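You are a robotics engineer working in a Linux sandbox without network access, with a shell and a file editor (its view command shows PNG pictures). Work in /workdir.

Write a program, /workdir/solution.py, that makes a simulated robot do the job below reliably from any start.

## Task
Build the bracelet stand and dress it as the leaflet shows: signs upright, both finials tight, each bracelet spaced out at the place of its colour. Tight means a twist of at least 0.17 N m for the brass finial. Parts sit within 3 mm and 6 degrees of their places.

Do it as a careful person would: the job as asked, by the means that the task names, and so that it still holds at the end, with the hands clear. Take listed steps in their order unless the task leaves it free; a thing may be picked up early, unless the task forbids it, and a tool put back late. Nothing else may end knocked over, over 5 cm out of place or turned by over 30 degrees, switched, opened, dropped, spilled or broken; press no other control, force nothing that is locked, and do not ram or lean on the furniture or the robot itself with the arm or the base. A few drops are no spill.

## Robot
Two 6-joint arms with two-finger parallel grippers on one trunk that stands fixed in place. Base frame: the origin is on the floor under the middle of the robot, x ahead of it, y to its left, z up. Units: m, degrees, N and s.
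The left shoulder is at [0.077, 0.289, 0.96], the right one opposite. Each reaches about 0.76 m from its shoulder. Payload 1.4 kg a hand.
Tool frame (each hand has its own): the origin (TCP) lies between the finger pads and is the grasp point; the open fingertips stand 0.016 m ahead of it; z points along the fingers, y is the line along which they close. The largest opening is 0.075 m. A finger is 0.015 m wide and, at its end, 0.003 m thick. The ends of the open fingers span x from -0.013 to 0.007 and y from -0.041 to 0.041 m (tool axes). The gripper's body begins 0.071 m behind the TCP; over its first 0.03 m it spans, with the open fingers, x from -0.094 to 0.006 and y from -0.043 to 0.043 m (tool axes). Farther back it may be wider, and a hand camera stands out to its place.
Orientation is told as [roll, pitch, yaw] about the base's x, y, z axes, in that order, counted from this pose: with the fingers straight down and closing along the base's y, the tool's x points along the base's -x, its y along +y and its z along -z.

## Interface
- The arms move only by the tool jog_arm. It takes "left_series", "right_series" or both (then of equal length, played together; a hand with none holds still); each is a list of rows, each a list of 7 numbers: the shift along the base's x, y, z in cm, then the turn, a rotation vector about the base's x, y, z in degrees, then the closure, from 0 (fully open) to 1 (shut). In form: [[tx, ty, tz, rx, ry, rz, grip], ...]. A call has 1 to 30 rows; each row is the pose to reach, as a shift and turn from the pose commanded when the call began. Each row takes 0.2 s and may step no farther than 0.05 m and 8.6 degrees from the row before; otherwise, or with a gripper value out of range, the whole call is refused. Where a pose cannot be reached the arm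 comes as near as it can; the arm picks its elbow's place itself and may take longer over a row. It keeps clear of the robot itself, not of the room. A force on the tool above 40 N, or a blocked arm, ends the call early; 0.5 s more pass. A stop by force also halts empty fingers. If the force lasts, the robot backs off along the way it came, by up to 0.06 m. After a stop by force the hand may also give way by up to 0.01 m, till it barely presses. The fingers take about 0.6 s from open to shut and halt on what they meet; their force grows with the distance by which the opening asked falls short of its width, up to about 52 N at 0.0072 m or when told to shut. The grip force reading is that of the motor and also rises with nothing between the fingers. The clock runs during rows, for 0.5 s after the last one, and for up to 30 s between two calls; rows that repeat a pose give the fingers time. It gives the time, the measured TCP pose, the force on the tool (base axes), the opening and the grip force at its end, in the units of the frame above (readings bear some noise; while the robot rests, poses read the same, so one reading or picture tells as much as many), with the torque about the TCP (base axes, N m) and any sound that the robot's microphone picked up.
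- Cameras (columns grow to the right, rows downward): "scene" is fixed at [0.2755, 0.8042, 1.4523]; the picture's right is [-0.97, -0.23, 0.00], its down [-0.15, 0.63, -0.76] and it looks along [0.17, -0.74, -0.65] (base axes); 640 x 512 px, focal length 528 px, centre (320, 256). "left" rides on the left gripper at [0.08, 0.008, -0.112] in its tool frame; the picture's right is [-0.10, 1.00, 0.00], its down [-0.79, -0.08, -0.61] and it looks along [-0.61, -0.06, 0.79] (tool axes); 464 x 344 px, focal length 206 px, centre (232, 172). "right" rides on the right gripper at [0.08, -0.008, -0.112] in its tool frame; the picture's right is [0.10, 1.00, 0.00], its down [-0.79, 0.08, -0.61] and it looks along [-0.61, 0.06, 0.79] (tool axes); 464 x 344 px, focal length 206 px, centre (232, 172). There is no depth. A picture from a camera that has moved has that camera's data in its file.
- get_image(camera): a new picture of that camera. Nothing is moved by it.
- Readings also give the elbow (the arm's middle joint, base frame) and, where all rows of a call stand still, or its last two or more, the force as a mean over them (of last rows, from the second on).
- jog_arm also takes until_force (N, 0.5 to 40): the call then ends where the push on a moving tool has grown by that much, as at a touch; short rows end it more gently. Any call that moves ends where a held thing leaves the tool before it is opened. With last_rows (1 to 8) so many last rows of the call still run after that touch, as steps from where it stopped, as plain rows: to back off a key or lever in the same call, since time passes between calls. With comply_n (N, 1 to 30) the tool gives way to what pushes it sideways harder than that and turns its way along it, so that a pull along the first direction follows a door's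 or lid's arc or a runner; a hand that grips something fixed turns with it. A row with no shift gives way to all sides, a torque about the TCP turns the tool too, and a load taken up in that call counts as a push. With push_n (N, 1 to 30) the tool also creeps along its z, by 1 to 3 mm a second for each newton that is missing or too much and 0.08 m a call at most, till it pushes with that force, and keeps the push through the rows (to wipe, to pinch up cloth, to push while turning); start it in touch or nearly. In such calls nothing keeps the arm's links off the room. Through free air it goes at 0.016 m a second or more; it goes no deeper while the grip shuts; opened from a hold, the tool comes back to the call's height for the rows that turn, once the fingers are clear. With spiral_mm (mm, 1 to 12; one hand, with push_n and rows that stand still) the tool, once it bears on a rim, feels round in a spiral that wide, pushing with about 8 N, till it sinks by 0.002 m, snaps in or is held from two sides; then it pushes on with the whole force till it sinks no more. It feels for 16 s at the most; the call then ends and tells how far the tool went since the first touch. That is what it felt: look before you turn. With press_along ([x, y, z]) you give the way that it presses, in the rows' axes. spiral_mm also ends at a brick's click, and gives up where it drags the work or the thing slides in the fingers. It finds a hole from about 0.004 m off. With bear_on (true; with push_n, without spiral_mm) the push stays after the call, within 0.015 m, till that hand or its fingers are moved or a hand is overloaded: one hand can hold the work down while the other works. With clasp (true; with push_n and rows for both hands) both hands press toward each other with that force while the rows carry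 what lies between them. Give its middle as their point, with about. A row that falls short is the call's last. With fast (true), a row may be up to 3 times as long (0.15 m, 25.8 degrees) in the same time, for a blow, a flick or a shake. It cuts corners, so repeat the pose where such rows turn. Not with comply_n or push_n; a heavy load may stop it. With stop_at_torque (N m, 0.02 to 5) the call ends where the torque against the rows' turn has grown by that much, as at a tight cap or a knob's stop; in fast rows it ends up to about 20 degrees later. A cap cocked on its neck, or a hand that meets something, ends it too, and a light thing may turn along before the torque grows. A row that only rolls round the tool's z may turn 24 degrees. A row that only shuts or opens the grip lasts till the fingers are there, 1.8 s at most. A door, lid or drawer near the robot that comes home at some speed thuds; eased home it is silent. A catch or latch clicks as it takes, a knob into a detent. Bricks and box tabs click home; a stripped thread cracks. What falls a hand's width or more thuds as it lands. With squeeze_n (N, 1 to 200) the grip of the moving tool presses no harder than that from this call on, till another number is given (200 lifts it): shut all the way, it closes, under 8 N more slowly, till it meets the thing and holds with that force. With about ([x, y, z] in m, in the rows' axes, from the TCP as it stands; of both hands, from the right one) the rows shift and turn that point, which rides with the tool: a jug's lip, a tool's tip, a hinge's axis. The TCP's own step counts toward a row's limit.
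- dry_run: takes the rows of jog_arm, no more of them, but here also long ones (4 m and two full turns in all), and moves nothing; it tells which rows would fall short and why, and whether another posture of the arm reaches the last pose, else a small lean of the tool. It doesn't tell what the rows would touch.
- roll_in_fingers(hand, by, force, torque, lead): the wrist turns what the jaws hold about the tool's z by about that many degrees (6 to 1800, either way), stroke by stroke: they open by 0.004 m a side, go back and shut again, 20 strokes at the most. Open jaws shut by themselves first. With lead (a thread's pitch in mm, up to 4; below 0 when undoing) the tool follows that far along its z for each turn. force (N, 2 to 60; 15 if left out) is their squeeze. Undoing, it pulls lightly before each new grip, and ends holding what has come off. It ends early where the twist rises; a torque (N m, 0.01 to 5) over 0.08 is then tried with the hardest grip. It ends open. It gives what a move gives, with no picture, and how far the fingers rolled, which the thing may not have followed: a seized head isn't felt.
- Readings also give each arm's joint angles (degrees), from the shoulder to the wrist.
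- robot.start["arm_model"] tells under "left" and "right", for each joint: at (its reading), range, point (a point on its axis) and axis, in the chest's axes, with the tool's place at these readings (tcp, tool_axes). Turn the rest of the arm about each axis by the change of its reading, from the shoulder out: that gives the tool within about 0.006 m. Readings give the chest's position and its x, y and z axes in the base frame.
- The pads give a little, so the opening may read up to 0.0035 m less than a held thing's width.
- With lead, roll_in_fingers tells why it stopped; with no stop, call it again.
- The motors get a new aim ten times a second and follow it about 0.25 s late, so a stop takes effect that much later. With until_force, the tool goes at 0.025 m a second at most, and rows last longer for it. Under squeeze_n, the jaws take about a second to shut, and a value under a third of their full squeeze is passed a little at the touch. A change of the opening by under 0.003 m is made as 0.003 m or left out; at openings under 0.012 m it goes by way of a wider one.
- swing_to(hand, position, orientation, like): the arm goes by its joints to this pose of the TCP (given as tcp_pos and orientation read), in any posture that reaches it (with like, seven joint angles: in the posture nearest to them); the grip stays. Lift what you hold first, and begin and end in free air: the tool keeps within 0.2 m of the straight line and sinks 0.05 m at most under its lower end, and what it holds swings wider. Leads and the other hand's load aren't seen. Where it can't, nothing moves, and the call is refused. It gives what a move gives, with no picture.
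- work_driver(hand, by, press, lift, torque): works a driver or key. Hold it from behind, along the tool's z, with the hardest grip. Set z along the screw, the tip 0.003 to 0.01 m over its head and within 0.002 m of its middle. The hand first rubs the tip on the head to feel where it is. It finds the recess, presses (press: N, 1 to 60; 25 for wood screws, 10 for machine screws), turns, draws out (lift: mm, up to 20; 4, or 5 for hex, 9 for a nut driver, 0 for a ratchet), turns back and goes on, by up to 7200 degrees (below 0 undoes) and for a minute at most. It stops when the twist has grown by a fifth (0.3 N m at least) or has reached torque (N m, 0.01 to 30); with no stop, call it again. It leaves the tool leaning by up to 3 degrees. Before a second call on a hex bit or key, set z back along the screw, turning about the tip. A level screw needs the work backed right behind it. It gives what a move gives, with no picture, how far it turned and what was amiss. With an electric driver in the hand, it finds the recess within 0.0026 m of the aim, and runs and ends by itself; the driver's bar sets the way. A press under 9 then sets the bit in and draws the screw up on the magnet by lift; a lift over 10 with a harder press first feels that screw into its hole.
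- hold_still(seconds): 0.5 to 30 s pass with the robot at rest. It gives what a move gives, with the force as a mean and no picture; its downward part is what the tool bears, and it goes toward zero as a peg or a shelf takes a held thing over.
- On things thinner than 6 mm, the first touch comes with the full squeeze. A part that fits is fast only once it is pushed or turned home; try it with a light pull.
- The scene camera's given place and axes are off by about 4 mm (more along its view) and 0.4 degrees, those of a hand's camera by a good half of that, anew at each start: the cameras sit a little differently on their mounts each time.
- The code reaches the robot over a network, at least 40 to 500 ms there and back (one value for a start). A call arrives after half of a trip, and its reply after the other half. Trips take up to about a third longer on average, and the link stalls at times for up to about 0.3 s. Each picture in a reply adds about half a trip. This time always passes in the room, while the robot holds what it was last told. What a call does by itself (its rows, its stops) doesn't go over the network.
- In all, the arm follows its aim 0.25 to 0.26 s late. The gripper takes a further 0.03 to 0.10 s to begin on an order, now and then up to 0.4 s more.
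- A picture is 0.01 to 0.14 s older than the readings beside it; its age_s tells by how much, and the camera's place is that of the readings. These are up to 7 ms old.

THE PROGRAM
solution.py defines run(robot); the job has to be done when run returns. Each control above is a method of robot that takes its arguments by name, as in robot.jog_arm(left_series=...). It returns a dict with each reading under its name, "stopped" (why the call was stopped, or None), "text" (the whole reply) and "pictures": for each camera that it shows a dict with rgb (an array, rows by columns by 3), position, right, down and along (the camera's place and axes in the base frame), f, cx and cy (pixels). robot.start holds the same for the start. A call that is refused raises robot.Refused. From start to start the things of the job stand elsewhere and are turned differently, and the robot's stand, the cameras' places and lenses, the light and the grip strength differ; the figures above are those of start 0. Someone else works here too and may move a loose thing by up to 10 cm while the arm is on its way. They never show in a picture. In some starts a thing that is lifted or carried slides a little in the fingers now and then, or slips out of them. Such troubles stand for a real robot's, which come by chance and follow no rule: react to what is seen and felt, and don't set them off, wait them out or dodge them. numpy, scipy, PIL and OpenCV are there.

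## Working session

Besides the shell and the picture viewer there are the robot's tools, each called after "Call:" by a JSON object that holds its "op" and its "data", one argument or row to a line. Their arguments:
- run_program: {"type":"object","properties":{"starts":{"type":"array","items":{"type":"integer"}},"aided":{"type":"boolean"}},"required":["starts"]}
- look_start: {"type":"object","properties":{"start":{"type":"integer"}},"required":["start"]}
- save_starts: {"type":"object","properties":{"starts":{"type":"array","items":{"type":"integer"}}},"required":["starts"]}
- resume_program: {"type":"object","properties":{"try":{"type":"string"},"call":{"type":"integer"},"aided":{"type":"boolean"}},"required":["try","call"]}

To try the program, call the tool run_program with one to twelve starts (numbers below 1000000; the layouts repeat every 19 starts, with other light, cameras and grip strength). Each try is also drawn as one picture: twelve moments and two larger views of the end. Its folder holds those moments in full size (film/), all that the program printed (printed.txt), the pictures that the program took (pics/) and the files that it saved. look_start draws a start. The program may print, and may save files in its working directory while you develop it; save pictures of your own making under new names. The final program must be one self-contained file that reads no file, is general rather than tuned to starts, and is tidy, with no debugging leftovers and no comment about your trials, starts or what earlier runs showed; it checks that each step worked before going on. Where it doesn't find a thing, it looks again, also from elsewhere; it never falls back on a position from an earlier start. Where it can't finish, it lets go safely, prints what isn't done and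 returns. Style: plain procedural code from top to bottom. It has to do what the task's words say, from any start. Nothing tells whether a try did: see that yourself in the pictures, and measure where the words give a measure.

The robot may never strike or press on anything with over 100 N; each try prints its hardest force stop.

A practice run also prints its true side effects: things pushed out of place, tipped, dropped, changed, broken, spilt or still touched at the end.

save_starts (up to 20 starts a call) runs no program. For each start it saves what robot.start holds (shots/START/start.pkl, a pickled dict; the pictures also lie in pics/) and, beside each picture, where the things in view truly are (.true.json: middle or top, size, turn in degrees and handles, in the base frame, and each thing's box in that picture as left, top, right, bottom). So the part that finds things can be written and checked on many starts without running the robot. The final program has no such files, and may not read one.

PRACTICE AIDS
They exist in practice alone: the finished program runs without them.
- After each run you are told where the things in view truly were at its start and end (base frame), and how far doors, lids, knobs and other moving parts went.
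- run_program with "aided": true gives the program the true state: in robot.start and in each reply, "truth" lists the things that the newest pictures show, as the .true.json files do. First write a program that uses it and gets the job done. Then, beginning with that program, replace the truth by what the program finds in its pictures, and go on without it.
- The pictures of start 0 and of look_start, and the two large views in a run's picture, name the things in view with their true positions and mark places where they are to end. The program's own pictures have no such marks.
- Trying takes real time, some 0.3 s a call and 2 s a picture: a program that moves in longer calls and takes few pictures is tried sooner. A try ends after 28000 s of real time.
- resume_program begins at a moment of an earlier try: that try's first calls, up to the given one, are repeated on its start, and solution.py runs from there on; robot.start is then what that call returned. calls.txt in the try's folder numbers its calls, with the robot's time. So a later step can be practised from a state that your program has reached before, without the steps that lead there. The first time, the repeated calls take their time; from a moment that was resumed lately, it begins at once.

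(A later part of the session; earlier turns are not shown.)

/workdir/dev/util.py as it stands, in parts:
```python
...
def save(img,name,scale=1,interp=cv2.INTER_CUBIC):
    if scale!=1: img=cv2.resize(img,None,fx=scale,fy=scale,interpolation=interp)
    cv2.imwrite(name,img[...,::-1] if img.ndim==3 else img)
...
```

```bash
cd /workdir; sed -n 1625,1800p solution.py
```

```text
            for hand in SIDE for g, (hold, width, price) in enumerate(grasps)}


def line(poses, step, count):
    """For each pose, poses along a straight way that begins there."""
    return moved(poses[..., None, :, :], np.linspace(0, 1, count)[:, None] * np.asarray(step)[..., None, :])


def stations(name, P, grasps, out=LIFT, spare=0.02, close=HOLDERS, give=0.0):
    """Those of the grasps by which a thing can be held at a pose and moved free by the shift out, and with which the hand
    can come or go with the fingers open by the spare width. To press, the arm is aimed lower by its give.
    Fingers that move along a bracelet's axis may drag it, which costs more.
    Gives for each its cost, the thing's pose, the empty hand's shift and the grasp."""
    thing, alike, best = THINGS[name], HANDLING[THINGS[name]["kind"]][2], {}
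    close, count = [name, "table", *close], int(np.linalg.norm(out) / 0.02) + 2
    THINGS[name] = {**thing, "pose": P, "state": "loose"}
    for (hand, g), (hold, width, price) in grasps.items():
        poses, opening = P @ alike, min(width + spare, FULL_OPEN)
        T = poses @ hold
        poses = poses[np.isfinite(strain(joints_for(hand, T))) & (T[:, 2, 2] < -0.2) & on_table(put(T, PAD)[:, 0], 0.012)]
        if len(poses):
            poses = poses[arm_room(hand, joints_for(hand, poses @ hold), opening, (), close) > 0.003]
        if len(poses) and give:
            poses = poses[arm_room(hand, joints_for(hand, moved(poses @ hold, -give * UP)), width, ["table", *THINGS]) > 0.003]
        if not len(poses):
            continue
        T = poses @ hold
        up = unit(UP - T[:, 2:3, 1] * T[:, :3, 1])
        backs = 0.07 * np.stack([-T[:, :3, 2], unit(up - T[:, :3, 2]), up], 1)
        carried, empty = joints_for(hand, line(T, out, count)), joints_for(hand, line(T[:, None], backs, 5))
        drag = 20 * np.abs(backs[..., :2] @ P[:2, 0]) * (thing["kind"] == "bracelet")
        costs = strain(carried).max(-1)[:, None] + 0.3 * strain(empty).max(-1) + drag + price
        k, b = np.unravel_index(np.argsort(costs, None)[:min(12, np.isfinite(costs).sum())], costs.shape)
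        room = np.minimum(arm_room(hand, carried[k], width, [name], close).min(-1), arm_room(hand, empty[k, b], opening, (), close).min(-1))
        totals = costs[k, b] + np.maximum(0.02 - room, 0) * 60
        if (room > 0.003).any():
            pick = np.argmin(np.where(room > 0.003, totals, np.inf))
            best[hand, g] = (totals[pick], poses[k[pick]], backs[k[pick], b[pick]], (hold, width, price))
    THINGS[name] = thing
    return best


def supports(name):
    """The holders, and whatever a thing lies on or against."""
    others = [other for other in THINGS if other != name]
    touches = lambda other: thing_room(THINGS[name]["kind"], THINGS[name]["pose"], ["table", *set(THINGS) - {other}]) < 0.003
    return HOLDERS + list(filter(touches, others))


def picks_of(name, grasps):
    """The stations at which a thing can be picked up where it is."""
    return stations(name, THINGS[name]["pose"], grasps, close=supports(name))


def stations_later(name, P, grasps, rows):
    """The stations at a pose once the whole stand is built where these plan rows end."""
    base = THINGS["base"]
    THINGS["base"] = {**base, "kind": "stand", "pose": on_plan(rows[-1])}
    found = stations(name, P, grasps)
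    THINGS["base"] = base
    return found


def cheapest(first, second):
    """The (hand, grasp) that serves best at two stations, and its cost."""
    costs = [(key, first[key][0] + second[key][0]) for key in first if key in second]
    return min(costs, key=lambda entry: entry[1], default=(None, np.inf))


def usable(found):
    return {key: station[3] for key, station in found.items()}


def free_spots(name, keep_clear):
    """Poses on the table with much room round a thing, within easy reach and off the plan rows that the base will pass.
    Gives the way it lies and the pose, roughly the best first."""
    kind, spots = THINGS[name]["kind"], []
    x, y = np.meshgrid(np.arange(TABLE[0, 0] + 0.03, 0.62, 0.025), np.arange(-0.6, 0.61, 0.025))
    places = np.c_[x.ravel(), y.ravel(), np.full(x.size, TABLE_Z)]
    reach = np.hypot(places[:, 0] - shoulder("left")[0], np.abs(places[:, 1]) - shoulder("left")[1])
    for rest, unsteady in PARKED.get(kind, {"upright": 0}).items():
        resting, period = RESTS[kind][rest]
        resting = moved(resting, middle_of(kind, resting) * [-1, -1, 0] - 0.0025 * ((kind, rest) == ("bracelet", "upright")) * UP)
        for yaw in np.arange(0, max(period, 90), 15):
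            poses = moved(spin(z=yaw) @ resting, places)
            points = put(poses, SHAPES[kind]["edges"][:40, :3])
            off_way = sweep_room(keep_clear, points.reshape(-1, 3)).reshape(len(poses), -1).min(1)
            room = np.minimum(room_round(points, 0.0, [name, "table"]), off_way)
            costs = 100 * (0.04 - room) + 10 * np.abs(reach - 0.37) + 2 * np.linalg.norm(places - THINGS[name]["pose"][:3, 3], axis=1)
            free = (room > 0.012) & on_table(points, 0.02 + 0.04 * unsteady).all(1) & (reach > 0.22)
            spots += zip((costs + unsteady + 0.5 * np.log(RANDOM.random(len(costs))))[free], [rest] * free.sum(), poses[free])
    return [spot[1:] for spot in sorted(spots, key=lambda spot: spot[0])]


def askew(kind, P, limit):
    """Poses from which a thing drops into about this one: just above the table, and tipped by up to that many degrees."""
    axes = [axis for axis in P[:3, :3].T if abs(axis[2]) < 0.5]
    poses = [turned(P, part * limit * axis, middle_of(kind, P)) for part in (0.5, -0.5, 1, -1) for axis in axes]
    poses = [moved(T, (TABLE_Z + RANDOM.uniform(0.004, 0.014) - put(T, SHAPES[kind]["edges"][:, :3])[:, 2].min()) * UP) for T in poses]
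    return [T for T in poses if middle_of(kind, T)[2] < middle_of(kind, P)[2] + 0.04]


def plan_parking(name, picks, wanted, keep_clear):
    """A spot where a thing can be put with one of the grasps that pick it up, and be taken with one of the wanted ones.
    If need be it is let go askew, or only brought to lie in another way. Gives the (hand, grasp), the station
    at that spot and the way it then lies, which is None if it has to drop into it."""
    thing, spots = THINGS[name], free_spots(name, keep_clear)
    for limit, final, count in ((0, True, 200), (34, True, 100), (34, False, 60), (90, False, 60)):
        plans = []
        for k, (rest, P) in enumerate([spot for spot in spots if final or thing["state"] == "held" or spot[0] != thing["rest"]][:count]):
            takes = stations_later(name, P, usable(wanted), keep_clear) if final else {}
            for T in [] if final and not takes else askew(thing["kind"], P, limit) if limit else [P]:
                if puts := stations(name, T, usable(picks)):
                    key, cost = cheapest(picks, puts)
                    cost += k / 40 + gap(T, P)[1] / 20 + (cheapest(takes, wanted)[1] if final else 0)
                    plans.append((cost, key, puts[key], None if limit else rest))
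                    break
            if len(plans) == 5:
                break
        if plans:
            return min(plans, key=lambda plan: plan[0])[1:]
    raise RuntimeError("no spot to put the " + name)


# ---------------------------------------------------------------- the stand as the leaflet shows it

SOCKET_DEPTH, SLOT_DEPTH = 22, 22
# A bracelet hangs this much below the middle of its bar.
SAG = 0.0073 * UP
POSTS = list(SOCKET_X)
# Bracelets in the leaflet's order: the post whose bar they hang on, and how far to the left of it (mm).
BRACELETS = {"yellow": ("short post", -45), "teal": ("short post", 45), "purple": ("short post", -90), "orange": ("short post", 90),
             "white": ("tall post", -45), "red": ("tall post", 45), "blue": ("tall post", -90), "green": ("tall post", 90)}


def leaflet_steps():
    """The leaflet's steps, one for each part: the kind or name that is fitted, the kind that takes it, its pose on the base,
    how deep it goes in or on, and the shift (in the base's axes) that takes it well off."""
    top = {post: SHAFT[post] - SOCKET_DEPTH for post in POSTS}
    rows = [(sign, "base", [SLOT_X, SLOT_Y[sign], 27 - SLOT_DEPTH], 0, SLOT_DEPTH, 12 * UP)
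            for sign in ("black sign", "red sign", "cream sign")]
    rows += [(post, "base", [SOCKET_X[post], 0, -SOCKET_DEPTH], 0, SOCKET_DEPTH, 12 * UP) for post in POSTS[::-1]]
    rows += [("collar", post, [SOCKET_X[post], 0, 4.5], 0, top[post], (TENON + STUD + 10) * UP) for post in POSTS[::-1]]
    rows += [("bar", post, [SOCKET_X[post], 0, top[post] + HUB / 2], 90, TENON, (STUD + 10) * UP) for post in POSTS]
    rows += [("finial", "bar", [SOCKET_X[post], 0, top[post] + HUB + 11], 0, TENON + STUD - HUB, 10 * UP) for post in POSTS[::-1]]
    rows += [(colour + " bracelet", "bar", [SOCKET_X[post], y, top[post] + HUB / 2 - 1000 * SAG[2]], 90, 0,
              (np.sign(y) * 150 - y) * AXES[1]) for colour, (post, y) in BRACELETS.items()]
    posts = lambda mate, x: None if mate == "base" else POSTS[list(SOCKET_X.values()).index(x)]
    return [{"part": part, "family": part.split()[-1], "mate": mate, "post": posts(mate, place[0]),
             "place": moved(spin(z=yaw), np.array(place) / 1000), "depth": depth / 1000, "out": (depth * UP + clear) / 1000,
             "by": None, "passed": 0, "tries": 0, "attempt": 0, "turns": 0.0, "resisted": 0}
            for part, mate, place, yaw, depth, clear in rows]


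# ---------------------------------------------------------------- picking up and carrying

DOWNWARD = np.array([0.0, 0, -1, 0, 0, 0])
# The ways in which a thing may slide and turn between the pads (mm and degrees; z is down).
SLIDES = np.array([[x, 0, z, 0, turn, 0] for x in range(-9, 10, 3) for z in range(-4, 19, 2)
                   for turn in (-32, -22, -14, -8, -4, 0, 4, 8, 14, 22, 32)])


def holding():
    return next((hand for hand, arm in ARMS.items() if arm["held"]), None)


def held_pose(hand):
    return tool_of(hand) @ ARMS[hand]["hold"]


def carry(robot, hand, P, pace=0.012):
    glide(robot, hand, P @ inv(ARMS[hand]["hold"]), pace)


def press(robot, hand, poses, wrenches, point=(0, 0, 0)):
    """Lead the held thing through poses while a point of it bears with these forces and torques."""
```

```bash
cd /workdir; sed -n 2590,2832p solution.py
```

```text
    for name in [name for name in THINGS if suits(name, step)]:
        wanted = stations_on_stand(name, step, grasps_of(name, True))
        picks = picks_of(name, usable(wanted))
        key, cost = cheapest(picks, wanted)
        options.append((min(cost, 100) + 100 * (not wanted), name, key, picks, wanted))
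    return min(options, key=lambda option: option[0])[1:]


def stretch_for(step, todo):
    """Where the base has to stand for a step."""
    base = THINGS["base"]
    if step["family"] != "sign" or stands_in(FAR):
        return FAR if step["family"] == "sign" else NEAR
    now = base["pose"]
    relocate("base", now if stands_in(NEAR) else on_plan(places_in(NEAR)[6]), "loose")
    fine = all(best_pick(other)[1] for other in todo if other["family"] == "sign")
    relocate("base", now, "loose")
    return NEAR if fine else FAR


def fetch(robot, step):
    """Pick up a part for this step with a grasp that also serves at its place, or make such a grasp possible."""
    name, key, picks, wanted = best_pick(step)
    if not wanted:
        raise RuntimeError("no hand can put it in its place")
    if key:
        take(robot, name, key, picks[key])
    else:
        park(robot, name, wanted, [plan_of(THINGS["base"]["pose"])])


def try_fit(robot, hand, P, step):
    """One try at bringing the held part to its place and fitting it. Tells whether it worked."""
    fit = {"bracelet": thread, "finial": set_on_stud}.get(step["family"], insert)
    hover = moved(P, THINGS["base"]["pose"][:3, :3] @ step["out"] + SAG * (fit is thread))
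    try:
        travel(robot, hand, joints_for(hand, hover @ inv(ARMS[hand]["hold"])))
        return fit(robot, hand, P, step, mate_of(step))
    except mishaps(robot) as trouble:
        if has_lost(hand) or not is_all_known():
            raise
        print(f"{step['part']}: {trouble}")
        return fit is set_on_stud and gap(held_pose(hand), P)[0] < 0.02 and is_fast(robot, hand, mate_of(step))


def deliver(robot, hand, step):
    """Take the held part to its place and fit it, or else put it down.
    One that has failed more than once may have turned in the fingers unseen, so it is then looked at anew."""
    arm, name, base = ARMS[hand], ARMS[hand]["held"], THINGS["base"]["pose"]
    for step["attempt"] in range(ATTEMPTS + 1):
        withdraw(robot, hand, step)
        if step["attempt"] == ATTEMPTS or not suits(name, step) or not (found := stations_on_stand(name, step, {(hand, 0): arm["grasp"]})):
            break
        _, P, back, _ = found[hand, 0]
        if try_fit(robot, hand, P, step):
            step.update(by=name, turns=0.0, resisted=0)
            return let_go(robot, hand, P, back, spare_for(step), "placed")
    park(robot, name, stations_on_stand(name, step, grasps_of(name, True)) or any_fitting(name), [plan_of(base)])
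    if step["attempt"] > 1:
        THINGS[name].update(state="guessed", rest=None)


def rehang(robot, step):
    """Take a bracelet that hangs beside its place, and hang it anew. The hand on its side has the better view of it."""
    name, place = step["by"], THINGS["base"]["pose"] @ step["place"]
    close = [other for other in built() if THINGS[other]["kind"] != "finial" and abs(miss_of(step, THINGS[other]["pose"])[1]) < 0.02]
    if not (found := stations(name, THINGS[name]["pose"], grasps_of(name, True), SAG, 0.01, close)):
        raise RuntimeError("no hand can shift it")
    key = min(found, key=lambda key: found[key][0] + (key[0] != nearer_hand(step["place"][:3, 3])))
    if take(robot, name, key, found[key], SAG):
        P = min(place @ HANDLING["bracelet"][2], key=lambda P: gap(P, held_pose(key[0]))[1])
        hang(robot, key[0], P, step, mate_of(step))
        let_go(robot, key[0], P, found[key][2], 0.01, "placed")


def miss_of(step, T):
    """How far (m) a part at this pose is from its place, in that place's axes; a bracelet's x runs along its bar."""
    return (inv(THINGS["base"]["pose"] @ step["place"]) @ T)[:3, 3]


def skew_of(step, T):
    """The angle between a bracelet's axis and that of its bar."""
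    return np.degrees(np.arccos(min(abs((THINGS["base"]["pose"] @ step["place"])[:3, 0] @ T[:3, 0]), 1)))


def is_seated(step, T):
    """Whether a part at this pose is in its place; for a bracelet, anywhere on its half of the bar will do."""
    slack = {"bracelet": [0.085, 0.01, 0.007], "finial": [0.009, 0.009, 0.008], "bar": [0.009, 0.009, 0.003]}
    return (np.abs(miss_of(step, T)) < slack.get(step["family"], [0.004, 0.004, 0.003])).all()


def review(steps):
    """Open the steps whose part is no longer placed, and count a part as placed that has dropped into its place."""
    for step in steps:
        if step["by"] and THINGS[step["by"]]["state"] != "placed":
            step["by"] = None
        if not step["by"] and not any(suits(name, step) for name in THINGS):
            for thing in THINGS.values():
                thing.pop("misfit", None)
        for name, thing in THINGS.items():
            if not step["by"] and suits(name, step) and thing["state"] == "loose" and is_seated(step, thing["pose"]):
                step["by"], thing["state"] = name, "placed"


def fit_part(step, offset, view):
    """A placed part's pose in a view that shows the stand off by that much; None if it isn't there.
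    A bracelet is also sought all along its half of the bar."""
    thing, place = THINGS[step["by"]], THINGS["base"]["pose"] @ step["place"]
    starts, spread, trust, least = [thing["pose"]], [2] * 6, 0.08, 0.3
    if step["family"] == "bracelet":
        others, spread, trust, least = np.array([T for T in hanging_poses() if is_seated(step, T)]), [5, 1, 0.5, 1, 1, 7], 0.0, 0.32
        starts += [others[np.argmax(np.array([1, 2]) @ likeness("hung bracelet", offset @ others, [view]))]] if len(others) else []
    fits = [track(form_of(thing), offset @ T, [view], spread, offset @ pose(place[:3, :3], middle_of(thing["kind"], T)), trust)
            for T in starts]
    seen, merit = fits[-1] if fits[-1][1] > fits[0][1] + 0.1 else fits[0]
    return inv(offset) @ seen if merit > least and is_seated(step, inv(offset) @ seen) else None


def see_part(robot, step):
    """The pose of a placed part, seen from where the nearer hand is or else from other sides; None if it isn't there.
    A part that has passed before is measured from two sides."""
    name, views, fits, twice = step["by"], [], [], step["passed"] > 0
    centre = middle_of(THINGS[name]["kind"], THINGS[name]["pose"])
    hand = min(SIDE, key=lambda side: gap(tool_of(side), THINGS[name]["pose"])[0])
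    axis = (THINGS["base"]["pose"] @ step["place"])[:3, 0] * (step["family"] == "bracelet")
    for again in range(3 + twice):
        across = abs(unit((tool_of(hand) @ camera_on(hand))[:3, 3] - centre) @ axis) < 0.65
        near = across and not again and not twice and np.linalg.norm(tool_of(hand)[:3, 3] - centre) < 0.13
        hand = hand if near else nearer_hand(centre)
        if view := glance(robot, hand) if near else look_at(robot, hand, centre, 0.19, views, [name], axis):
            views.append(view)
            seen = fit_part(step, anchor(robot, hand, mate_of(step), view["picture"]), view_with_load(hand, view["picture"], name))
            fits += [] if seen is None else [seen]
        if len(fits) > twice:
            break
    return blend(fits[0], fits[-1], [0.5])[0] if fits else None


def is_in_place(robot, step):
    """Look whether a part is where it belongs. A bracelet that hangs beside its place or askew is hung anew."""
    name, seen = step["by"], see_part(robot, step)
    if seen is None:
        THINGS[name]["state"] = "guessed"
        find_again(robot, name)
        review([step])
        return bool(step["by"]) and step["family"] != "bracelet"
    if step["family"] == "bracelet" and (abs(miss_of(step, seen)[0]) > 0.0015 + 0.0003 * step["passed"] or skew_of(step, seen) > 3.5):
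        THINGS[name]["pose"] = seen
        rehang(robot, step)
        return False
    return True


def next_step(todo):
    """The first step that is open; of those that the leaflet shows together, one that is begun goes first."""
    held = holding() and ARMS[holding()]["held"]
    begun = lambda step: step["by"] or held and suits(held, step)
    return next((step for step in todo if step["family"] == todo[0]["family"] != "bracelet" and begun(step)), todo[0])


def make_ready(robot, step, todo):
    """Stand the base where a step needs it as long as it can be gripped, and clear the room round it before the first bar."""
    kinds = [THINGS[name]["kind"] for name in built()]
    if not set(kinds) & set(POSTS):
        place_base(robot, stretch_for(step, todo))
    if step["family"] == "bar" and "bar" not in kinds:
        clear_round(robot)


def advance(robot, step, todo):
    """Do the next thing that a step needs; if its part won't go on, its mate is checked again. Tells whether the step is then done."""
    if not step["by"] and not holding():
        make_ready(robot, step, todo)
    if not step["by"] and not holding() and is_all_known():
        fetch(robot, step)
    if not step["by"] and holding():
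        deliver(robot, holding(), step)
        if step["attempt"] == ATTEMPTS and step["post"]:
            todo.insert(0, THINGS[mate_of(step)]["step"])
    if step["by"] and step["family"] == "finial" and step["resisted"] < 2:
        tighten(robot, step, mate_of(step))
    return bool(step["by"]) and is_in_place(robot, step)


def assemble(robot, todo):
    """Work through the steps, with further tries after any mishap; those that are done leave the list."""
    while todo and todo[0]["tries"] < TRIES:
        todo[0]["tries"] += 1
        try:
            recover(robot)
            review(todo)
            if advance(robot, step := next_step(todo), todo):
                step["passed"], THINGS[step["by"]]["step"] = step["passed"] + 1, step
                todo[:] = [other for other in todo if other is not step]
        except mishaps(robot) as trouble:
            print(f"{todo[0]['part']}: {trouble}")


def check_bracelets(robot, steps, todo):
    """Go over the bracelets again till none has to be touched, since hanging one may shift another."""
    for _ in range(4):
        if todo or all(step["tries"] == 1 < step["passed"] for step in steps):
            return
        for step in sorted(steps, key=lambda step: step["place"][1, 3] > 0):
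            step["tries"] = 0
            todo.append(step)
        assemble(robot, todo)


def stand_clear(robot, todo):
    """Put down what is still held, and take both arms away from the stand."""
    for _ in range(4):
        try:
            recover(robot, False)
            if hand := holding():
                for step in todo[:1]:
                    withdraw(robot, hand, step)
                put_aside(robot, ARMS[hand]["held"], [plan_of(THINGS["base"]["pose"])])
            for hand in SIDE:
                make_way(robot, hand)
            return
        except mishaps(robot) as trouble:
            print(trouble)
    if hand := holding():
        grip(robot, hand, FULL_OPEN)


def run(robot):
    steps = leaflet_steps()
    todo = list(steps)
    for arm in ARMS.values():
        arm.update(grip=0.0, held=None)
    note(robot.start)
    try:
        for hand in SIDE:
            swing(robot, hand, posture(hand, *SURVEY[0]))
        get_bearings(robot)
        assemble(robot, todo)
        check_bracelets(robot, [step for step in steps if step["family"] == "bracelet"], todo)
    except (LookupError, *mishaps(robot)) as trouble:
        print(trouble)
    stand_clear(robot, todo)
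    print("Not done: " + ", ".join(step["part"] for step in todo) if todo else "The stand is built and dressed.")
```

```bash
cd /workdir; awk '$2>2400 && $2<3560' runs/074_start165/calls.txt | awk '{printf "%s:%d:%s ", $1,$2,substr($4,1,3)} END{print ""}' | fold -w 200
```

```text
948:2400:jog 949:2403:jog 950:2406:jog 951:2406:get 952:2411:jog 953:2411:get 954:2417:jog 955:2417:get 956:2421:jog 957:2421:get 958:2426:jog 959:2426:get 960:2433:jog 961:2433:get 962:2440:jog 963:2
445:jog 964:2449:jog 965:2449:get 966:2455:jog 967:2455:get 968:2461:jog 969:2465:jog 970:2467:jog 971:2473:jog 972:2473:get 973:2475:jog 974:2475:get 975:2477:jog 976:2479:jog 977:2482:jog 978:2482:g
et 979:2501:jog 980:2507:jog 981:2507:get 982:2510:jog 983:2512:jog 984:2513:jog 985:2515:jog 986:2518:jog 987:2521:jog 988:2521:get 989:2524:jog 990:2526:jog 991:2527:jog 992:2529:jog 993:2532:jog 99
4:2538:jog 995:2538:get 996:2540:jog 997:2543:jog 998:2544:jog 999:2546:jog 1000:2548:jog 1001:2551:jog 1002:2551:get 1003:2553:jog 1004:2555:jog 1005:2556:jog 1006:2558:jog 1007:2561:jog 1008:2563:jo
g 1009:2563:get 1010:2565:jog 1011:2568:jog 1012:2569:jog 1013:2571:jog 1014:2573:jog 1015:2575:jog 1016:2575:get 1017:2577:jog 1018:2580:jog 1019:2581:jog 1020:2583:jog 1021:2585:jog 1022:2595:jog 10
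23:2600:jog 1024:2600:get 1025:2604:jog 1026:2605:jog 1027:2606:jog 1028:2609:jog 1029:2612:jog 1030:2612:get 1031:2616:jog 1032:2616:get 1033:2622:jog 1034:2622:get 1035:2628:jog 1036:2628:get 1037:2
632:jog 1038:2632:get 1039:2638:jog 1040:2638:get 1041:2644:jog 1042:2648:jog 1043:2652:jog 1044:2656:jog 1045:2656:get 1046:2662:jog 1047:2662:get 1048:2668:jog 1049:2673:jog 1050:2674:jog 1051:2680:
jog 1052:2680:get 1053:2683:jog 1054:2683:get 1055:2685:jog 1056:2687:jog 1057:2689:jog 1058:2689:get 1059:2699:jog 1060:2705:jog 1061:2705:get 1062:2707:jog 1063:2710:jog 1064:2711:jog 1065:2713:jog 
1066:2715:jog 1067:2717:jog 1068:2717:get 1069:2719:jog 1070:2722:jog 1071:2723:jog 1072:2725:jog 1073:2727:jog 1074:2729:jog 1075:2730:get 1076:2732:jog 1077:2734:jog 1078:2736:jog 1079:2738:jog 1080
:2740:jog 1081:2742:jog 1082:2742:get 1083:2744:jog 1084:2747:jog 1085:2748:jog 1086:2750:jog 1087:2752:jog 1088:2754:jog 1089:2754:get 1090:2756:jog 1091:2759:jog 1092:2760:jog 1093:2762:jog 1094:276
5:jog 1095:2767:jog 1096:2767:get 1097:2769:jog 1098:2772:jog 1099:2773:jog 1100:2775:jog 1101:2777:jog 1102:2788:jog 1103:2794:jog 1104:2794:get 1105:2797:jog 1106:2799:jog 1107:2800:jog 1108:2803:jo
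g 1109:2806:jog 1110:2806:get 1111:2812:jog 1112:2812:get 1113:2818:jog 1114:2818:get 1115:2823:jog 1116:2823:get 1117:2828:jog 1118:2828:get 1119:2834:jog 1120:2834:get 1121:2841:jog 1122:2845:jog 11
23:2850:jog 1124:2850:get 1125:2855:jog 1126:2855:get 1127:2862:jog 1128:2866:jog 1129:2868:jog 1130:2873:jog 1131:2873:get 1132:2876:jog 1133:2876:get 1134:2878:jog 1135:2880:jog 1136:2882:jog 1137:2
882:get 1138:2904:jog 1139:2909:jog 1140:2913:jog 1141:2913:get 1142:2915:jog 1143:2918:jog 1144:2919:jog 1145:2921:jog 1146:2923:jog 1147:2927:jog 1148:2927:get 1149:2929:jog 1150:2932:jog 1151:2933:
jog 1152:2935:jog 1153:2937:jog 1154:2941:jog 1155:2941:get 1156:2944:jog 1157:2946:jog 1158:2947:jog 1159:2949:jog 1160:2951:jog 1161:2957:jog 1162:2957:get 1163:2959:jog 1164:2962:jog 1165:2963:jog 
1166:2965:jog 1167:2967:jog 1168:2974:jog 1169:2974:get 1170:2976:jog 1171:2978:jog 1172:2979:jog 1173:2981:jog 1174:2984:jog 1175:2988:jog 1176:2988:get 1177:2990:jog 1178:2993:jog 1179:2994:jog 1180
:2996:jog 1181:2998:jog 1182:3009:jog 1183:3014:jog 1184:3014:get 1185:3017:jog 1186:3018:jog 1187:3020:jog 1188:3022:jog 1189:3025:jog 1190:3025:get 1191:3030:jog 1192:3030:get 1193:3035:jog 1194:303
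5:get 1195:3040:jog 1196:3040:get 1197:3046:jog 1198:3046:get 1199:3052:jog 1200:3052:get 1201:3060:jog 1202:3064:jog 1203:3068:jog 1204:3068:get 1205:3074:jog 1206:3074:get 1207:3081:jog 1208:3085:jo
g 1209:3087:jog 1210:3093:jog 1211:3093:get 1212:3095:jog 1213:3095:get 1214:3098:jog 1215:3100:jog 1216:3102:jog 1217:3102:get 1218:3121:jog 1219:3126:jog 1220:3131:jog 1221:3131:get 1222:3133:jog 12
23:3136:jog 1224:3137:jog 1225:3139:jog 1226:3141:jog 1227:3145:jog 1228:3145:get 1229:3147:jog 1230:3150:jog 1231:3151:jog 1232:3153:jog 1233:3155:jog 1234:3160:jog 1235:3164:jog 1236:3164:get 1237:3
166:jog 1238:3169:jog 1239:3170:jog 1240:3172:jog 1241:3174:jog 1242:3178:jog 1243:3180:jog 1244:3181:jog 1245:3182:jog 1246:3184:jog 1247:3184:get 1248:3186:jog 1249:3189:jog 1250:3190:jog 1251:3192:
jog 1252:3194:jog 1253:3206:jog 1254:3211:jog 1255:3217:jog 1256:3217:get 1257:3220:jog 1258:3221:jog 1259:3222:jog 1260:3225:jog 1261:3227:jog 1262:3227:get 1263:3232:jog 1264:3232:get 1265:3238:jog 
1266:3238:get 1267:3244:jog 1268:3244:get 1269:3249:jog 1270:3249:get 1271:3253:jog 1272:3258:jog 1273:3258:get 1274:3264:jog 1275:3268:jog 1276:3272:jog 1277:3276:jog 1278:3276:get 1279:3282:jog 1280
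:3282:get 1281:3284:jog 1282:3289:jog 1283:3293:jog 1284:3293:get 1285:3295:jog 1286:3295:get 1287:3298:jog 1288:3299:jog 1289:3302:jog 1290:3302:get 1291:3313:jog 1292:3319:jog 1293:3324:jog 1294:332
4:get 1295:3326:jog 1296:3329:jog 1297:3329:get 1298:3332:jog 1299:3334:jog 1300:3334:get 1301:3337:jog 1302:3340:jog 1303:3340:get 1304:3343:jog 1305:3346:jog 1306:3346:get 1307:3349:jog 1308:3352:jo
g 1309:3352:get 1310:3355:jog 1311:3358:jog 1312:3358:get 1313:3362:jog 1314:3363:jog 1315:3364:jog 1316:3367:jog 1317:3373:jog 1318:3373:get 1319:3380:jog 1320:3380:get 1321:3386:jog 1322:3386:get 13
23:3389:jog 1324:3389:get 1325:3395:jog 1326:3395:get 1327:3400:jog 1328:3405:jog 1329:3405:get 1330:3411:jog 1331:3411:get 1332:3417:jog 1333:3417:get 1334:3423:jog 1335:3423:get 1336:3431:jog 1337:3
436:jog 1338:3440:jog 1339:3444:jog 1340:3444:get 1341:3448:jog 1342:3452:jog 1343:3452:get 1344:3458:jog 1345:3463:jog 1346:3464:get 1347:3473:jog 1348:3477:jog 1349:3482:jog 1350:3482:get 1351:3486:
jog 1352:3486:get 1353:3490:jog 1354:3490:get 1355:3493:jog 1356:3493:get 1357:3497:jog 1358:3497:get 1359:3500:jog 1360:3500:get 1361:3504:jog 1362:3504:get 1363:3508:jog 1364:3508:get 1365:3510:jog 
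1366:3510:get 1367:3515:jog 1368:3515:get 1369:3520:jog 1370:3521:get 1371:3523:jog 1372:3523:get 1373:3528:jog 1374:3529:get 1375:3534:jog 1376:3538:jog 1377:3538:get 1378:3542:jog 1379:3542:get 1380
:3546:jog 1381:3547:get 1382:3550:jog 1383:3550:get 1384:3553:jog 1385:3553:get 1386:3557:jog 1387:3557:get 
```

```bash
cd /workdir; sed -n 1066,1345p solution.py
```

```text
    """How awkward a posture is; infinite if it is out of range."""
    margin = np.minimum(q - JOINT_RANGE[:, 0], JOINT_RANGE[:, 1] - q) - LEAST_BEND - [0, 0, 0, 0, 10, 0]
    cost = (np.maximum(1 - margin / 20, 0) ** 2).sum(-1) + (((q - [0, 30, 80, 40, 90, 0]) / [150, 150, 150, 200, 120, 250]) ** 2).sum(-1)
    return np.where((margin > 2.5).all(-1), cost, np.inf)


def is_free(hand, a, b, ends, wanted):
    """Whether the straight way between two postures has the wanted room, of which less is asked near the route's ends."""
    q = np.linspace(a, b, int(np.abs(b - a).max() / 1.5) + 2)
    asked = np.min([room - 0.003 + 0.002 * np.maximum(np.abs(q - end).max(1) - 3, 0) for end, room in ends], 0)
    return all((load_room(hand, q[k::4]) > np.minimum(asked[k::4], wanted)).all() for k in range(min(4, len(q))))


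def shortest_free(hand, nodes, ends, wanted):
    """The shortest free way from the first of these postures to the second by way of the others, or None."""
    lengths = np.linalg.norm((nodes[:, None] - nodes) * [1, 1, 1, 0.6, 0.6, 0.3], axis=-1) + 8
    free = set()
    for _ in range(300):
        before = dijkstra(lengths, indices=1, directed=False, return_predecessors=True)[1]
        if before[0] < 0:
            break
        way = [0]
        while way[-1] != 1:
            way.append(before[way[-1]])
        for i, j in zip(way, way[1:]):
            if (i, j) not in free and not is_free(hand, nodes[i], nodes[j], ends, wanted):
                lengths[i, j] = lengths[j, i] = np.inf
                break
            free.add((i, j))
        else:
            return list(nodes[way[1:]])
    return None


def roomy(hand, poses, wanted):
    """The postures for those of these tool poses that the arm reaches with the wanted room."""
    q = joints_for(hand, poses)
    q = q[np.isfinite(strain(q))]
    return q[load_room(hand, q) > wanted]


def route(hand, start, goal, wanted):
    """Postures by which the arm gets from one posture to another with the wanted room; None if there are none.
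    Ways that go up or back from both ends are tried first, then detours, and last ways high over everything."""
    ends = [(q, load_room(hand, q)) for q in (start, goal)]
    if is_free(hand, start, goal, ends, wanted):
        return [goal]
    exits = [moved(T, length * unit(way)) for T in true_tool(hand, np.array([start, goal])) for length in (0.03, 0.07, 0.12, 0.18, 0.25)
             for way in (AXES[2], -T[:3, 2], AXES[2] + 0.6 * unit((shoulder(hand) - T[:3, 3]) * [1, 1, 0]))]
    nodes = np.vstack([start, goal, roomy(hand, np.array(exits), 0.0)])
    first, second = RANDOM.choice(nodes, (2, 600))
    tools = true_tool(hand, first + RANDOM.random((600, 1)) * (second - first))
    steps = (RANDOM.normal(size=(600, 6)) * [50, 50, 60, 12, 12, 15] + [-20, 0, 50, 0, 0, 0]) * RANDOM.uniform(0.1, 1.6, (600, 1))
    detours = roomy(hand, pose(rot(steps[:, 3:]) @ tools[:, :3, :3], tools[:, :3, 3] + steps[:, :3] / 1000), wanted + 0.003)
    high = roomy(hand, np.array([moved(downward(heading, tilt), shoulder(hand) + rot(heading * AXES[2]) @ [reach, 0, 0.12])
                                 for heading in SIDE[hand] * np.arange(-75, 51, 25) for reach, tilt in ((0.26, 25), (0.42, 40))]), wanted)
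    for more in (detours[:0], detours[:25], high, np.vstack([high, detours[25:100]])):
        if corners := shortest_free(hand, np.vstack([nodes, more]), ends, wanted):
            return corners
    return None


# ---------------------------------------------------------------- moving the arms

STIFFNESS = np.array([80, 80, 80, 10, 10, 10.0])
TOOL_FLIP = np.diag([-1.0, 1, -1])


def mishaps(robot):
    """The errors after which a step is tried again; a LookupError ends the job."""
    return RuntimeError, ValueError, robot.Refused


def note(reply):
    """Keep both arms' readings, and the way in which each joint last moved."""
    for hand, arm in ARMS.items():
        R = Rotation.from_euler("xyz", reply[hand + "_orientation"], degrees=True).as_matrix() @ TOOL_FLIP
        q = inverse(hand, pose(R, reply[hand + "_tcp_pos"]))
        step = q - arm.get("q", q)
        arm["way"] = np.where(np.abs(step) > 0.15, np.sign(step), arm.get("way", 0.0))
        arm["q"], arm["width"], arm["twist"] = q, reply[hand + "_width"], reply[hand + "_torque"][2]


def tool_of(hand):
    return true_tool(hand, ARMS[hand]["q"], ARMS[hand]["way"])


def swing(robot, hand, q):
    """Send the arm to a posture near by, which also makes its aim known again."""
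    T, now = forward(hand, q), ARMS[hand]["q"]
    angles = Rotation.from_matrix(T[:3, :3] @ TOOL_FLIP).as_euler("xyz", degrees=True)
    note(robot.swing_to(hand=hand, position=T[:3, 3].tolist(), orientation=angles.tolist(), like=np.insert(now, 2, 0).tolist()))
    ARMS[hand]["aim"] = np.array(q)


def play(robot, hand, aims, **options):
    """Give the motors these aims one after another, with rows in between where a step is too long."""
    arm, rows = ARMS[hand], []
    aims = np.clip(aims, JOINT_RANGE[:, 0] + 0.3 + LEAST_BEND, JOINT_RANGE[:, 1] - 0.3)
    for a, b in zip(np.vstack([arm["aim"], aims]), aims):
        length, angle = gap(forward(hand, a), forward(hand, b))
        rows += list(np.linspace(a, b, int(max(length / 0.04, angle / 7, np.abs(b - a).max() / 8)) + 2)[1:])
    for part in np.array_split(rows, (len(rows) + 29) // 30):
        start, tools = forward(hand, arm["aim"]), forward(hand, part)
        series = np.c_[100 * (tools[:, :3, 3] - start[:3, 3]), turn_of(tools @ inv(start)), np.full(len(part), arm["grip"])]
        reply = robot.jog_arm(**{hand + "_series": series.tolist()}, **options)
        note(reply)
        arm["aim"] = part[-1]
        if trouble := reply["stopped"] or [reply[key] for key in reply if "out of reach" in key]:
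            swing(robot, hand, arm["q"])
            raise RuntimeError(f"the {hand} arm was stopped: {trouble}")
    return reply


def lead(hand, q, way):
    """How far beyond a posture the aim has to lie for joints that move this way to get there against friction."""
    torque = weight_torque(hand, q)
    band = [0.55, 0.38, 0.46, 0.78, 0.84, 0.8] + np.abs(torque) * [0, 0.13, 0.11, 0.29, 0.6, 0]
    return way * band + [0, -0.2, 0.18, 0, 0, 0] + torque * [0, 0.003, 0.08, 0, 0.9, 0]


def bearing(hand, q, wrench, point):
    """How far beyond a posture the aim has to lie for the arm to bear with this force and torque on a point in the room."""
    force, lever = wrench[:3], point - true_tool(hand, q)[:3, 3]
    return np.degrees(jacobian(hand, q).T @ np.r_[force, wrench[3:] + np.cross(lever, force)] / STIFFNESS)


def follow(robot, hand, postures, extra=0.0):
    """Lead the joints through these postures, one a row, and let them rest at the last."""
    path, way, ways = np.vstack([ARMS[hand]["q"], postures]), np.zeros(6), []
    for k in range(1, len(path)):
        ahead = path[min(k + 1, len(path) - 1)] - path[k - 1]
        way = np.where(np.abs(ahead) > 0.06, np.sign(ahead), way)
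        ways.append(way)
    aims = path[1:] + lead(hand, path[1:], np.array(ways)) + extra
    return play(robot, hand, np.vstack([aims, aims[-1], aims[-1], aims[-1] - lead(hand, path[-1], way) + lead(hand, path[-1], 0)]))


def relax(robot, hand):
    """Stop pressing."""
    q = ARMS[hand]["q"]
    play(robot, hand, np.linspace(ARMS[hand]["aim"], q + lead(hand, q, 0), 4)[1:])


def eased(length, angle, pace):
    """Fractions of a way, one a row, that start and end gently."""
    t = np.linspace(0, 1, int(max(length / pace, angle / (180 * pace))) + 4)[1:]
    return 6 * t ** 2 - 8 * t ** 3 + 3 * t ** 4


def glide(robot, hand, goal, pace=0.012):
    """Move the tool in a straight line to a pose."""
    start = tool_of(hand)
    way = np.sign(joints_for(hand, goal) - ARMS[hand]["q"])
    postures = joints_for(hand, blend(start, goal, eased(*gap(start, goal), pace)), way)
    if not np.isfinite(postures).all():
        raise RuntimeError(f"out of the {hand} arm's reach")
    follow(robot, hand, postures)


def travel(robot, hand, goal):
    """Move the arm to a posture by a free way; the narrower the way, the slower."""
    start = ARMS[hand]["q"]
    if np.abs(start + lead(hand, start, 0) - ARMS[hand]["aim"]).max() > 3:
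        swing(robot, hand, start)
    for wanted in (0.025, 0.012, 0.005):
        if corners := route(hand, start, goal, wanted):
            break
    else:
        raise RuntimeError(f"no free way for the {hand} arm")
    legs = [a + eased(np.abs(b - a).max() / 180, 0, 0.007 + 0.6 * wanted)[:, None] * (b - a) for a, b in zip([start] + corners, corners)]
    follow(robot, hand, np.vstack(legs))
    if gap(tool_of(hand), true_tool(hand, goal))[0] > 0.025:
        relax(robot, hand)
        raise RuntimeError(f"the {hand} arm is held up on its way")


def grip(robot, hand, opening, squeeze=200):
    """Set the fingers to an opening; at 0 they close on what is between them."""
    ARMS[hand]["grip"] = float(np.clip(1 - opening / FULL_OPEN, 0, 1))
    play(robot, hand, [ARMS[hand]["aim"]] * 3, squeeze_n=squeeze)


def snap(robot, hand):
    """Take a picture with a hand's camera."""
    arm = ARMS[hand]
    picture = develop(robot.get_image(camera=hand)["pictures"][hand], hand, arm["mount"], arm["width"], arm["way"])
    if "cast" in arm:
        balance(picture, eye_of(picture), arm["cast"])
    return picture


# ---------------------------------------------------------------- looking round

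# Tool poses of the left hand (mirrored for the right) from which the whole table is seen: x, y, z, heading, tilt, lean.
SURVEY = np.array([(0.25, 0.52, 1.0, 0, 2, 0), (0.25, 0.28, 1.0, 0, 2, 0), (0.25, 0.05, 1.0, 0, 4, 0), (0.42, 0.07, 1.03, 0, 22, 0),
                   (0.42, 0.32, 1.03, 0, 15, 0), (0.42, 0.55, 1.03, 0, 20, 0), (0.56, 0.42, 1.04, -15, 38, 0),
                   (0.52, 0.2, 1.03, -75, 25, -20), (0.4, 0.2, 1.03, -90, 25, -10), (0.3, 0.15, 1.03, -50, 20, 0),
                   (0.36, 0.0, 1.03, 20, 25, 20), (0.3, 0.12, 1.06, 0, 35, 0), (0.45, 0.3, 1.03, 70, 10, 20)])
# For each kind that is searched for: the merit that a find needs, and the names of its things.
STOCK = {"leaflet": (0.1, ["leaflet"]), "bar": (0.4, ["bar 1", "bar 2"]), "tall post": (0.35, ["tall post"]),
         "red sign": (0.4, ["red sign"]), "tray": (0.3, ["tray 1", "tray 2"]), "collar": (0.45, ["collar 1", "collar 2"]),
         "finial": (0.5, ["finial 1", "finial 2"]), "bracelet": (0.42, [f"bracelet {k}" for k in range(8)])}
# Finds that aren't clear enough: their share of the needed merit, the kind, the way it lies and the pose.
LEADS = []
REST_POSE = (0.17, 0.52, 1.05, 55, 10, 0)
OUTLOOKS = np.array([downward(heading, tilt, lean) for heading in range(-135, 136, 15)
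                     for tilt in range(-15, 61, 15) for lean in (-25, 0, 25)])


def posture(hand, x, y, z, heading, tilt, lean):
    s = SIDE[hand]
    return inverse(hand, moved(downward(s * heading, tilt, s * lean), [x, s * y, z]))


def make_way(robot, hand):
    """Send the other arm to its resting place."""
    rest = posture(OTHER[hand], *REST_POSE)
    if np.abs(ARMS[OTHER[hand]]["q"] - rest).max() > 5:
        travel(robot, OTHER[hand], rest)


def approach(robot, hand, opening, T):
    """Bring the empty hand to a pose with its fingers at an opening, which is set where nothing is in their way."""
    make_way(robot, hand)
    rooms = [arm_room(hand, ARMS[hand]["q"], width) for width in np.linspace(ARMS[hand]["width"], opening, 8)]
    if min(rooms) < min(0.012, rooms[0] - 0.002):
        make_way(robot, OTHER[hand])
    grip(robot, hand, opening)
    travel(robot, hand, joints_for(hand, T))


def covers(*without):
    return [(thing["kind"], thing["pose"]) for name, thing in THINGS.items()
            if name not in without and thing["state"] not in ("held", "guessed")]


def look_at(robot, hand, point, distance, earlier=(), without=(), across=(0, 0, 0)):
    """A view of a point from about that far, across a given axis and from another side than the earlier views;
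    None if there is no such place."""
    camera = camera_on(hand)
    sight = put(camera, [[0, -0.35 * distance, 0.94 * distance]])
    tools = moved(OUTLOOKS, point - put(OUTLOOKS, sight)[:, 0])
    q, eyes = joints_for(hand, tools), (tools @ camera)[:, :3, 3]
    sides = unit(eyes - point)
    cost = strain(q) + np.abs(q - ARMS[hand]["q"]).max(1) / 120 + 2 * (sides[:, 2] - 0.85) ** 2 + 12 * (sides @ across) ** 4
    for view in earlier:
        cost = cost + 3 * np.exp(-((sides - unit(view["eye"][:3, 3] - point)) ** 2).sum(1) / 0.25)
    unseen = [name for name, thing in THINGS.items() if name in without or thing["state"] == "guessed"]
    for k in np.argsort(cost)[:min(120, np.isfinite(cost).sum())]:
        ray = np.linspace(eyes[k], point + 0.05 * sides[k], 20)
        if load_room(hand, q[k]) > 0.025 and room_round(ray, 0.0, unseen) > 0.008:
            make_way(robot, hand)
            travel(robot, hand, q[k])
            picture = snap(robot, hand)
            return view_of(picture, eye_of(picture), covers(*without))
    return None


def circle(robot, hand, point, distance, count, without=()):
    """Views of a point from several sides."""
    views = []
    for _ in range(count):
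        views += filter(None, [look_at(robot, hand, point, distance, views, without)])
    return views


def nearer_hand(point):
    return "left" if point[1] > 0 else "right"


def survey(robot, hand, aside):
    """Picture the table from high up with one hand, that far aside from the usual poses, and learn its arm's errors.
    Gives the pictures and the base's pose."""
    make_way(robot, hand)
    grip(robot, hand, FULL_OPEN)
    pictures, postures = [], np.array([posture(hand, *place) for place in SURVEY + aside])
    postures = postures[np.isfinite(strain(postures))]
    for q in postures[::5]:
        travel(robot, hand, q)
```

```bash
cd /workdir; sed -n 1800,1945p solution.py; grep -n "TRIES\|ATTEMPTS" solution.py | head; grep -n "out of the\|def mishaps" -A3 solution.py | head -40
```

```text
    """Lead the held thing through poses while a point of it bears with these forces and torques."""
    postures = joints_for(hand, poses @ inv(ARMS[hand]["hold"]))
    if not np.isfinite(postures).all():
        raise RuntimeError(f"out of the {hand} arm's reach")
    beyond = [bearing(hand, q, wrench, put(P, [point])[0]) for q, wrench, P in zip(postures, wrenches, poses)]
    follow(robot, hand, postures, np.array(beyond))


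def sink(robot, hand, P, force):
    """Lead the held thing straight down to a pose and press it there. Gives how high (m) above that it stays."""
    start = held_pose(hand)
    parts = np.r_[eased(gap(start, P)[0], 0, 0.006), 1, 1]
    press(robot, hand, blend(start, P, parts), force * np.clip(3 * parts - 2, 0.3, 1)[:, None] * DOWNWARD)
    return (held_pose(hand) - P)[2, 3]


def view_with_load(hand, picture, *without):
    """The view of a picture just taken, in which what the hand holds covers its part."""
    held = ARMS[hand]["held"]
    load = [(THINGS[held]["kind"], held_pose(hand))] if held and held not in without else []
    return view_of(picture, eye_of(picture), covers(*without) + load)


def glance(robot, hand, *without):
    return view_with_load(hand, snap(robot, hand), *without)


def see_hold(hand, picture):
    """Check how the held thing sits in the fingers, and note it if it has slid, which is mostly downward."""
    if has_lost(hand):
        raise RuntimeError("it has left the fingers")
    arm, views, down = ARMS[hand], [view_of(picture, camera_on(hand))], -tool_of(hand)[2, :3]
    kind, hold, pad = THINGS[arm["held"]]["kind"], arm["hold"], pose(rot([0, np.degrees(np.arctan2(down[0], down[2])), 0]), PAD[0])
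    costs = np.array([0.025, 0, 0.004, 0, 0.006 + 0.006 * (0.03 / SHAPES[kind]["radius"]) ** 2, 0])
    likely = np.argsort(np.abs(SLIDES) @ costs - sum(likeness(kind, pad @ nudge(SLIDES) @ inv(pad) @ hold, views, 60)))
    guesses = pad @ nudge(np.vstack([np.arange(0, 17, 4)[:, None] * np.eye(6)[2], SLIDES[likely[:4]]])) @ inv(pad) @ hold
    fits = np.array([hold] + [refine(kind, T, views, [1, 0.3, 2.5, 0.4, 1.5, 1], 4, pad)[0] for T in guesses])
    slides = inv(pad) @ fits @ inv(hold) @ pad
    slides = np.c_[1000 * slides[:, :3, 3], turn_of(slides)]
    merits = [closeness(kind, T, views) for T in fits] - np.abs(slides) @ costs - np.minimum(np.arange(len(fits)), 2) * 0.07
    best = np.argmax(merits)
    arm["hold"] = fits[best]
    if slides[best, 2] > 4 or abs(slides[best, 4]) > 6:
        arm["grasp"] = (inv(arm["hold"]), *arm["grasp"][1:])


def misses_at(name, T):
    """How often a thing was sought in vain at about this pose."""
    return sum(np.linalg.norm(place - middle_of(THINGS[name]["kind"], T)) < 0.012 for place in THINGS[name]["missed"])


def give_up_place(name):
    """Count a thing as lost from where it was taken to be."""
    thing = THINGS[name]
    thing["state"] = "guessed"
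    thing["missed"].append(middle_of(thing["kind"], thing["pose"]))


def form_of(thing):
    return "hung bracelet" if (thing["kind"], thing["state"]) == ("bracelet", "placed") else thing["kind"]


def take(robot, name, key, station, out=LIFT):
    """Pick a thing up. Tells whether that worked; if not, the thing counts as lost.
    A sign that stands in the rack is taken where its slot is, even if it hardly shows against the table."""
    hand, (_, P, back, (G, width, _)) = key[0], station
    thing, arm, opening = THINGS[name], ARMS[hand], min(width + 0.02, FULL_OPEN)
    thing["tried"].append(key)
    approach(robot, hand, opening, moved(P @ G, back))
    racked = name in SLOT_Y and thing["rest"] == "upright" and not misses_at(name, P)
    for part in (0.4, 0.0):
        seen, merit = track(form_of(thing), P, [glance(robot, hand, name)], [2.5, 2.5, 0.7, 0.3, 0.3, 3])
        if merit < 0.18 - 0.08 * misses_at(name, P) and not racked:
            break
        P = P if racked and merit < 0.33 else seen
        glide(robot, hand, moved(P @ G, part * back - 0.0007 * UP))
    else:
        if (high := (tool_of(hand) - P @ G)[2, 3]) > 0.011:
            glide(robot, hand, moved(P @ G, back))
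            raise RuntimeError("the fingers have come down on top of it")
        if thing["rest"] != "upright" and high > 0.0005:
            glide(robot, hand, moved(P @ G, -(0.002 + high) * UP), 0.004)
        grip(robot, hand, 0.0, HANDLING[thing["kind"]][3])
        if abs(arm["width"] - width) < (0.0015 if thing["kind"] == "finial" else min(0.004, 0.6 * width)):
            hold = pose(inv(G)[:3, :3], np.where([1, 0, 1], (inv(tool_of(hand)) @ P)[:3, 3], inv(G)[:3, 3]))
            arm["held"], arm["hold"], arm["grasp"], thing["state"] = name, hold, station[3], "held"
            glide(robot, hand, moved(tool_of(hand), out))
            see_hold(hand, snap(robot, hand))
            return True
        grip(robot, hand, opening)
    give_up_place(name)
    glide(robot, hand, moved(P @ G, back))
    return False


def relocate(name, P, state):
    """Note the new pose of a thing, and of the parts that ride on it."""
    for rider in riders(name):
        THINGS[rider]["pose"] = P @ inv(THINGS[name]["pose"]) @ THINGS[rider]["pose"]
    THINGS[name].update(pose=P, state=state)


def let_go(robot, hand, P, back, spare, state):
    """Open the fingers on a thing that is at this pose, and draw them back."""
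    arm = ARMS[hand]
    relax(robot, hand)
    relocate(arm["held"], P, state)
    arm["held"] = None
    grip(robot, hand, arm["width"] + spare)
    glide(robot, hand, moved(tool_of(hand), back))


def hook_for(name, way):
    """Where shut fingertips go to push a thing this way: into it if it lies open, else behind it."""
    thing = THINGS[name]
    points, middle = put(thing["pose"], SHAPES[thing["kind"]]["edges"][:, :3]), middle_of(thing["kind"], thing["pose"])
    behind = ((points - middle) @ way).min() - 0.014
    ahead = {("collar", "upright"): -0.003, ("bracelet", "lying"): 0.012}.get((thing["kind"], thing["rest"]), behind)
    place = middle + ahead * way
    return np.r_[place[:2], floor_at(place[None])]


def plan_push(name, step):
    """For each hand that can push a thing by a step: the cost, the hand and the tool's way down, along and up."""
    tools = np.array([downward(heading, tilt) @ spin(z=roll) for heading in range(-120, 121, 15)
                      for tilt in (-30, -15, 0, 15, 30, 45, 52, 58) for roll in (-105, -90, -45, 0, 45, 90, 105)])
    tips = put(tools, np.vstack([FINGER_POINTS[:6, :3], FINGER_POINTS[:6, :3] * [1, -1, 1]]))
    tools = moved(tools, np.c_[-tips.mean(1)[:, :2], 0.002 - tips[..., 2].min(1)])
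    pull, along, plans = step + 0.012 * unit(step), [name, *riders(name)], []
    close = ["table", *set(supports(name)[len(HOLDERS):]) - set(along)]
    ways = moved(tools[:, None], hook_for(name, unit(step)) + np.array([LIFT, LIFT / 2, 0 * step, pull / 2, pull, pull + LIFT]))
    for hand in SIDE:
        q = joints_for(hand, ways)
        costs = strain(q).max(1)
        for k in np.argsort(costs)[:min(60, np.isfinite(costs).sum())]:
            room = min(arm_room(hand, q[k, :3], 0.0, [name], close).min(), arm_room(hand, q[k, 3:], 0.0, along, close).min())
            if room > 0.004 and arm_room(hand, q[k, 2], 0.0) > -0.004:
                plans.append((costs[k] + 60 * max(0.015 - room, 0), hand, ways[k]))
                break
    return plans


def push(robot, name, hand, tools, step):
    """Push a thing along the tool's way. Tells whether it was there to be pushed; either way it has to be looked for."""
    thing = THINGS[name]
    approach(robot, hand, 0.0, tools[0])
2332:ENTRIES = {"sign": ((2, 27, -27), (14, 8), (1.2, 2.5, 0), (1.1, 1.4, 0)),
2391:    corner, tilts, aside, force = ENTRIES[step["family"]]
2560:ATTEMPTS, TRIES = 6, 18
2639:    for step["attempt"] in range(ATTEMPTS + 1):
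2641:        if step["attempt"] == ATTEMPTS or not suits(name, step) or not (found := stations_on_stand(name, step, {(hand, 0): arm["grasp"]})):
2767:        if step["attempt"] == ATTEMPTS and step["post"]:
2776:    while todo and todo[0]["tries"] < TRIES:
1134:def mishaps(robot):
1135-    """The errors after which a step is tried again; a LookupError ends the job."""
1136-    return RuntimeError, ValueError, robot.Refused
1137-
--
1222:        raise RuntimeError(f"out of the {hand} arm's reach")
1223-    follow(robot, hand, postures)
1224-
1225-
--
1803:        raise RuntimeError(f"out of the {hand} arm's reach")
1804-    beyond = [bearing(hand, q, wrench, put(P, [point])[0]) for q, wrench, P in zip(postures, wrenches, poses)]
1805-    follow(robot, hand, postures, np.array(beyond))
1806-
--
2264:    """Push a tray just out of the base's way, once and by less than a thing may be out of place, and see where it then is."""
2265-    tray = THINGS[name]
2266-    outline = put(tray["pose"], SHAPES["tray"]["edges"][:, :3])
2267-    steps = [length * way for length in (0.015, 0.025, 0.035) for way in (tray["pose"] @ turns(2, 90))[:, :3, 0]]
```

```bash
cd /workdir; for r in 073_start155 073_start157 074_start161 074_start164 074_start165; do echo == $r; grep -v -E "jog_arm$|get_image$" runs/$r/calls.txt | tr '\n' ';' | cut -c1-900; echo; done
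cat > /tmp/sheet.py <<'E'
import sys,glob,os,json
from PIL import Image, ImageDraw
out,run,t0,t1=sys.argv[1],sys.argv[2],int(sys.argv[3]),int(sys.argv[4])
step=int(sys.argv[5]) if len(sys.argv)>5 else 1
fs=sorted(glob.glob(run+'/pics/*.png'),key=lambda f:int(os.path.basename(f).split('_')[0]))
fs=[f for f in fs if t0<=int(os.path.basename(f).split('_')[0])<=t1][::step][:30]
W,H=278,206
im=Image.new('RGB',(W*5,H*((len(fs)+4)//5)));d=ImageDraw.Draw(im)
for i,f in enumerate(fs):
    im.paste(Image.open(f).convert('RGB').resize((W,H)),(i%5*W,i//5*H))
    d.text((i%5*W+3,i//5*H+3),os.path.basename(f),fill=(255,0,255))
im.save(out)
E
ls runs/074_start165/pics | wc -l
```

```text
== 073_start155
1 1.1 s swing_to;2 2.4 s swing_to;162 482.3 s swing_to;

== 073_start157
1 1.6 s swing_to;2 2.6 s swing_to;639 1629.7 s swing_to;

== 074_start161
1 1.6 s swing_to;2 3.4 s swing_to;529 1369.0 s swing_to;

== 074_start164
1 1.5 s swing_to;2 3.0 s swing_to;155 502.1 s swing_to;185 589.9 s swing_to;

== 074_start165
1 1.3 s swing_to;2 2.4 s swing_to;584 1449.3 s swing_to;754 1943.7 s swing_to;

958
```

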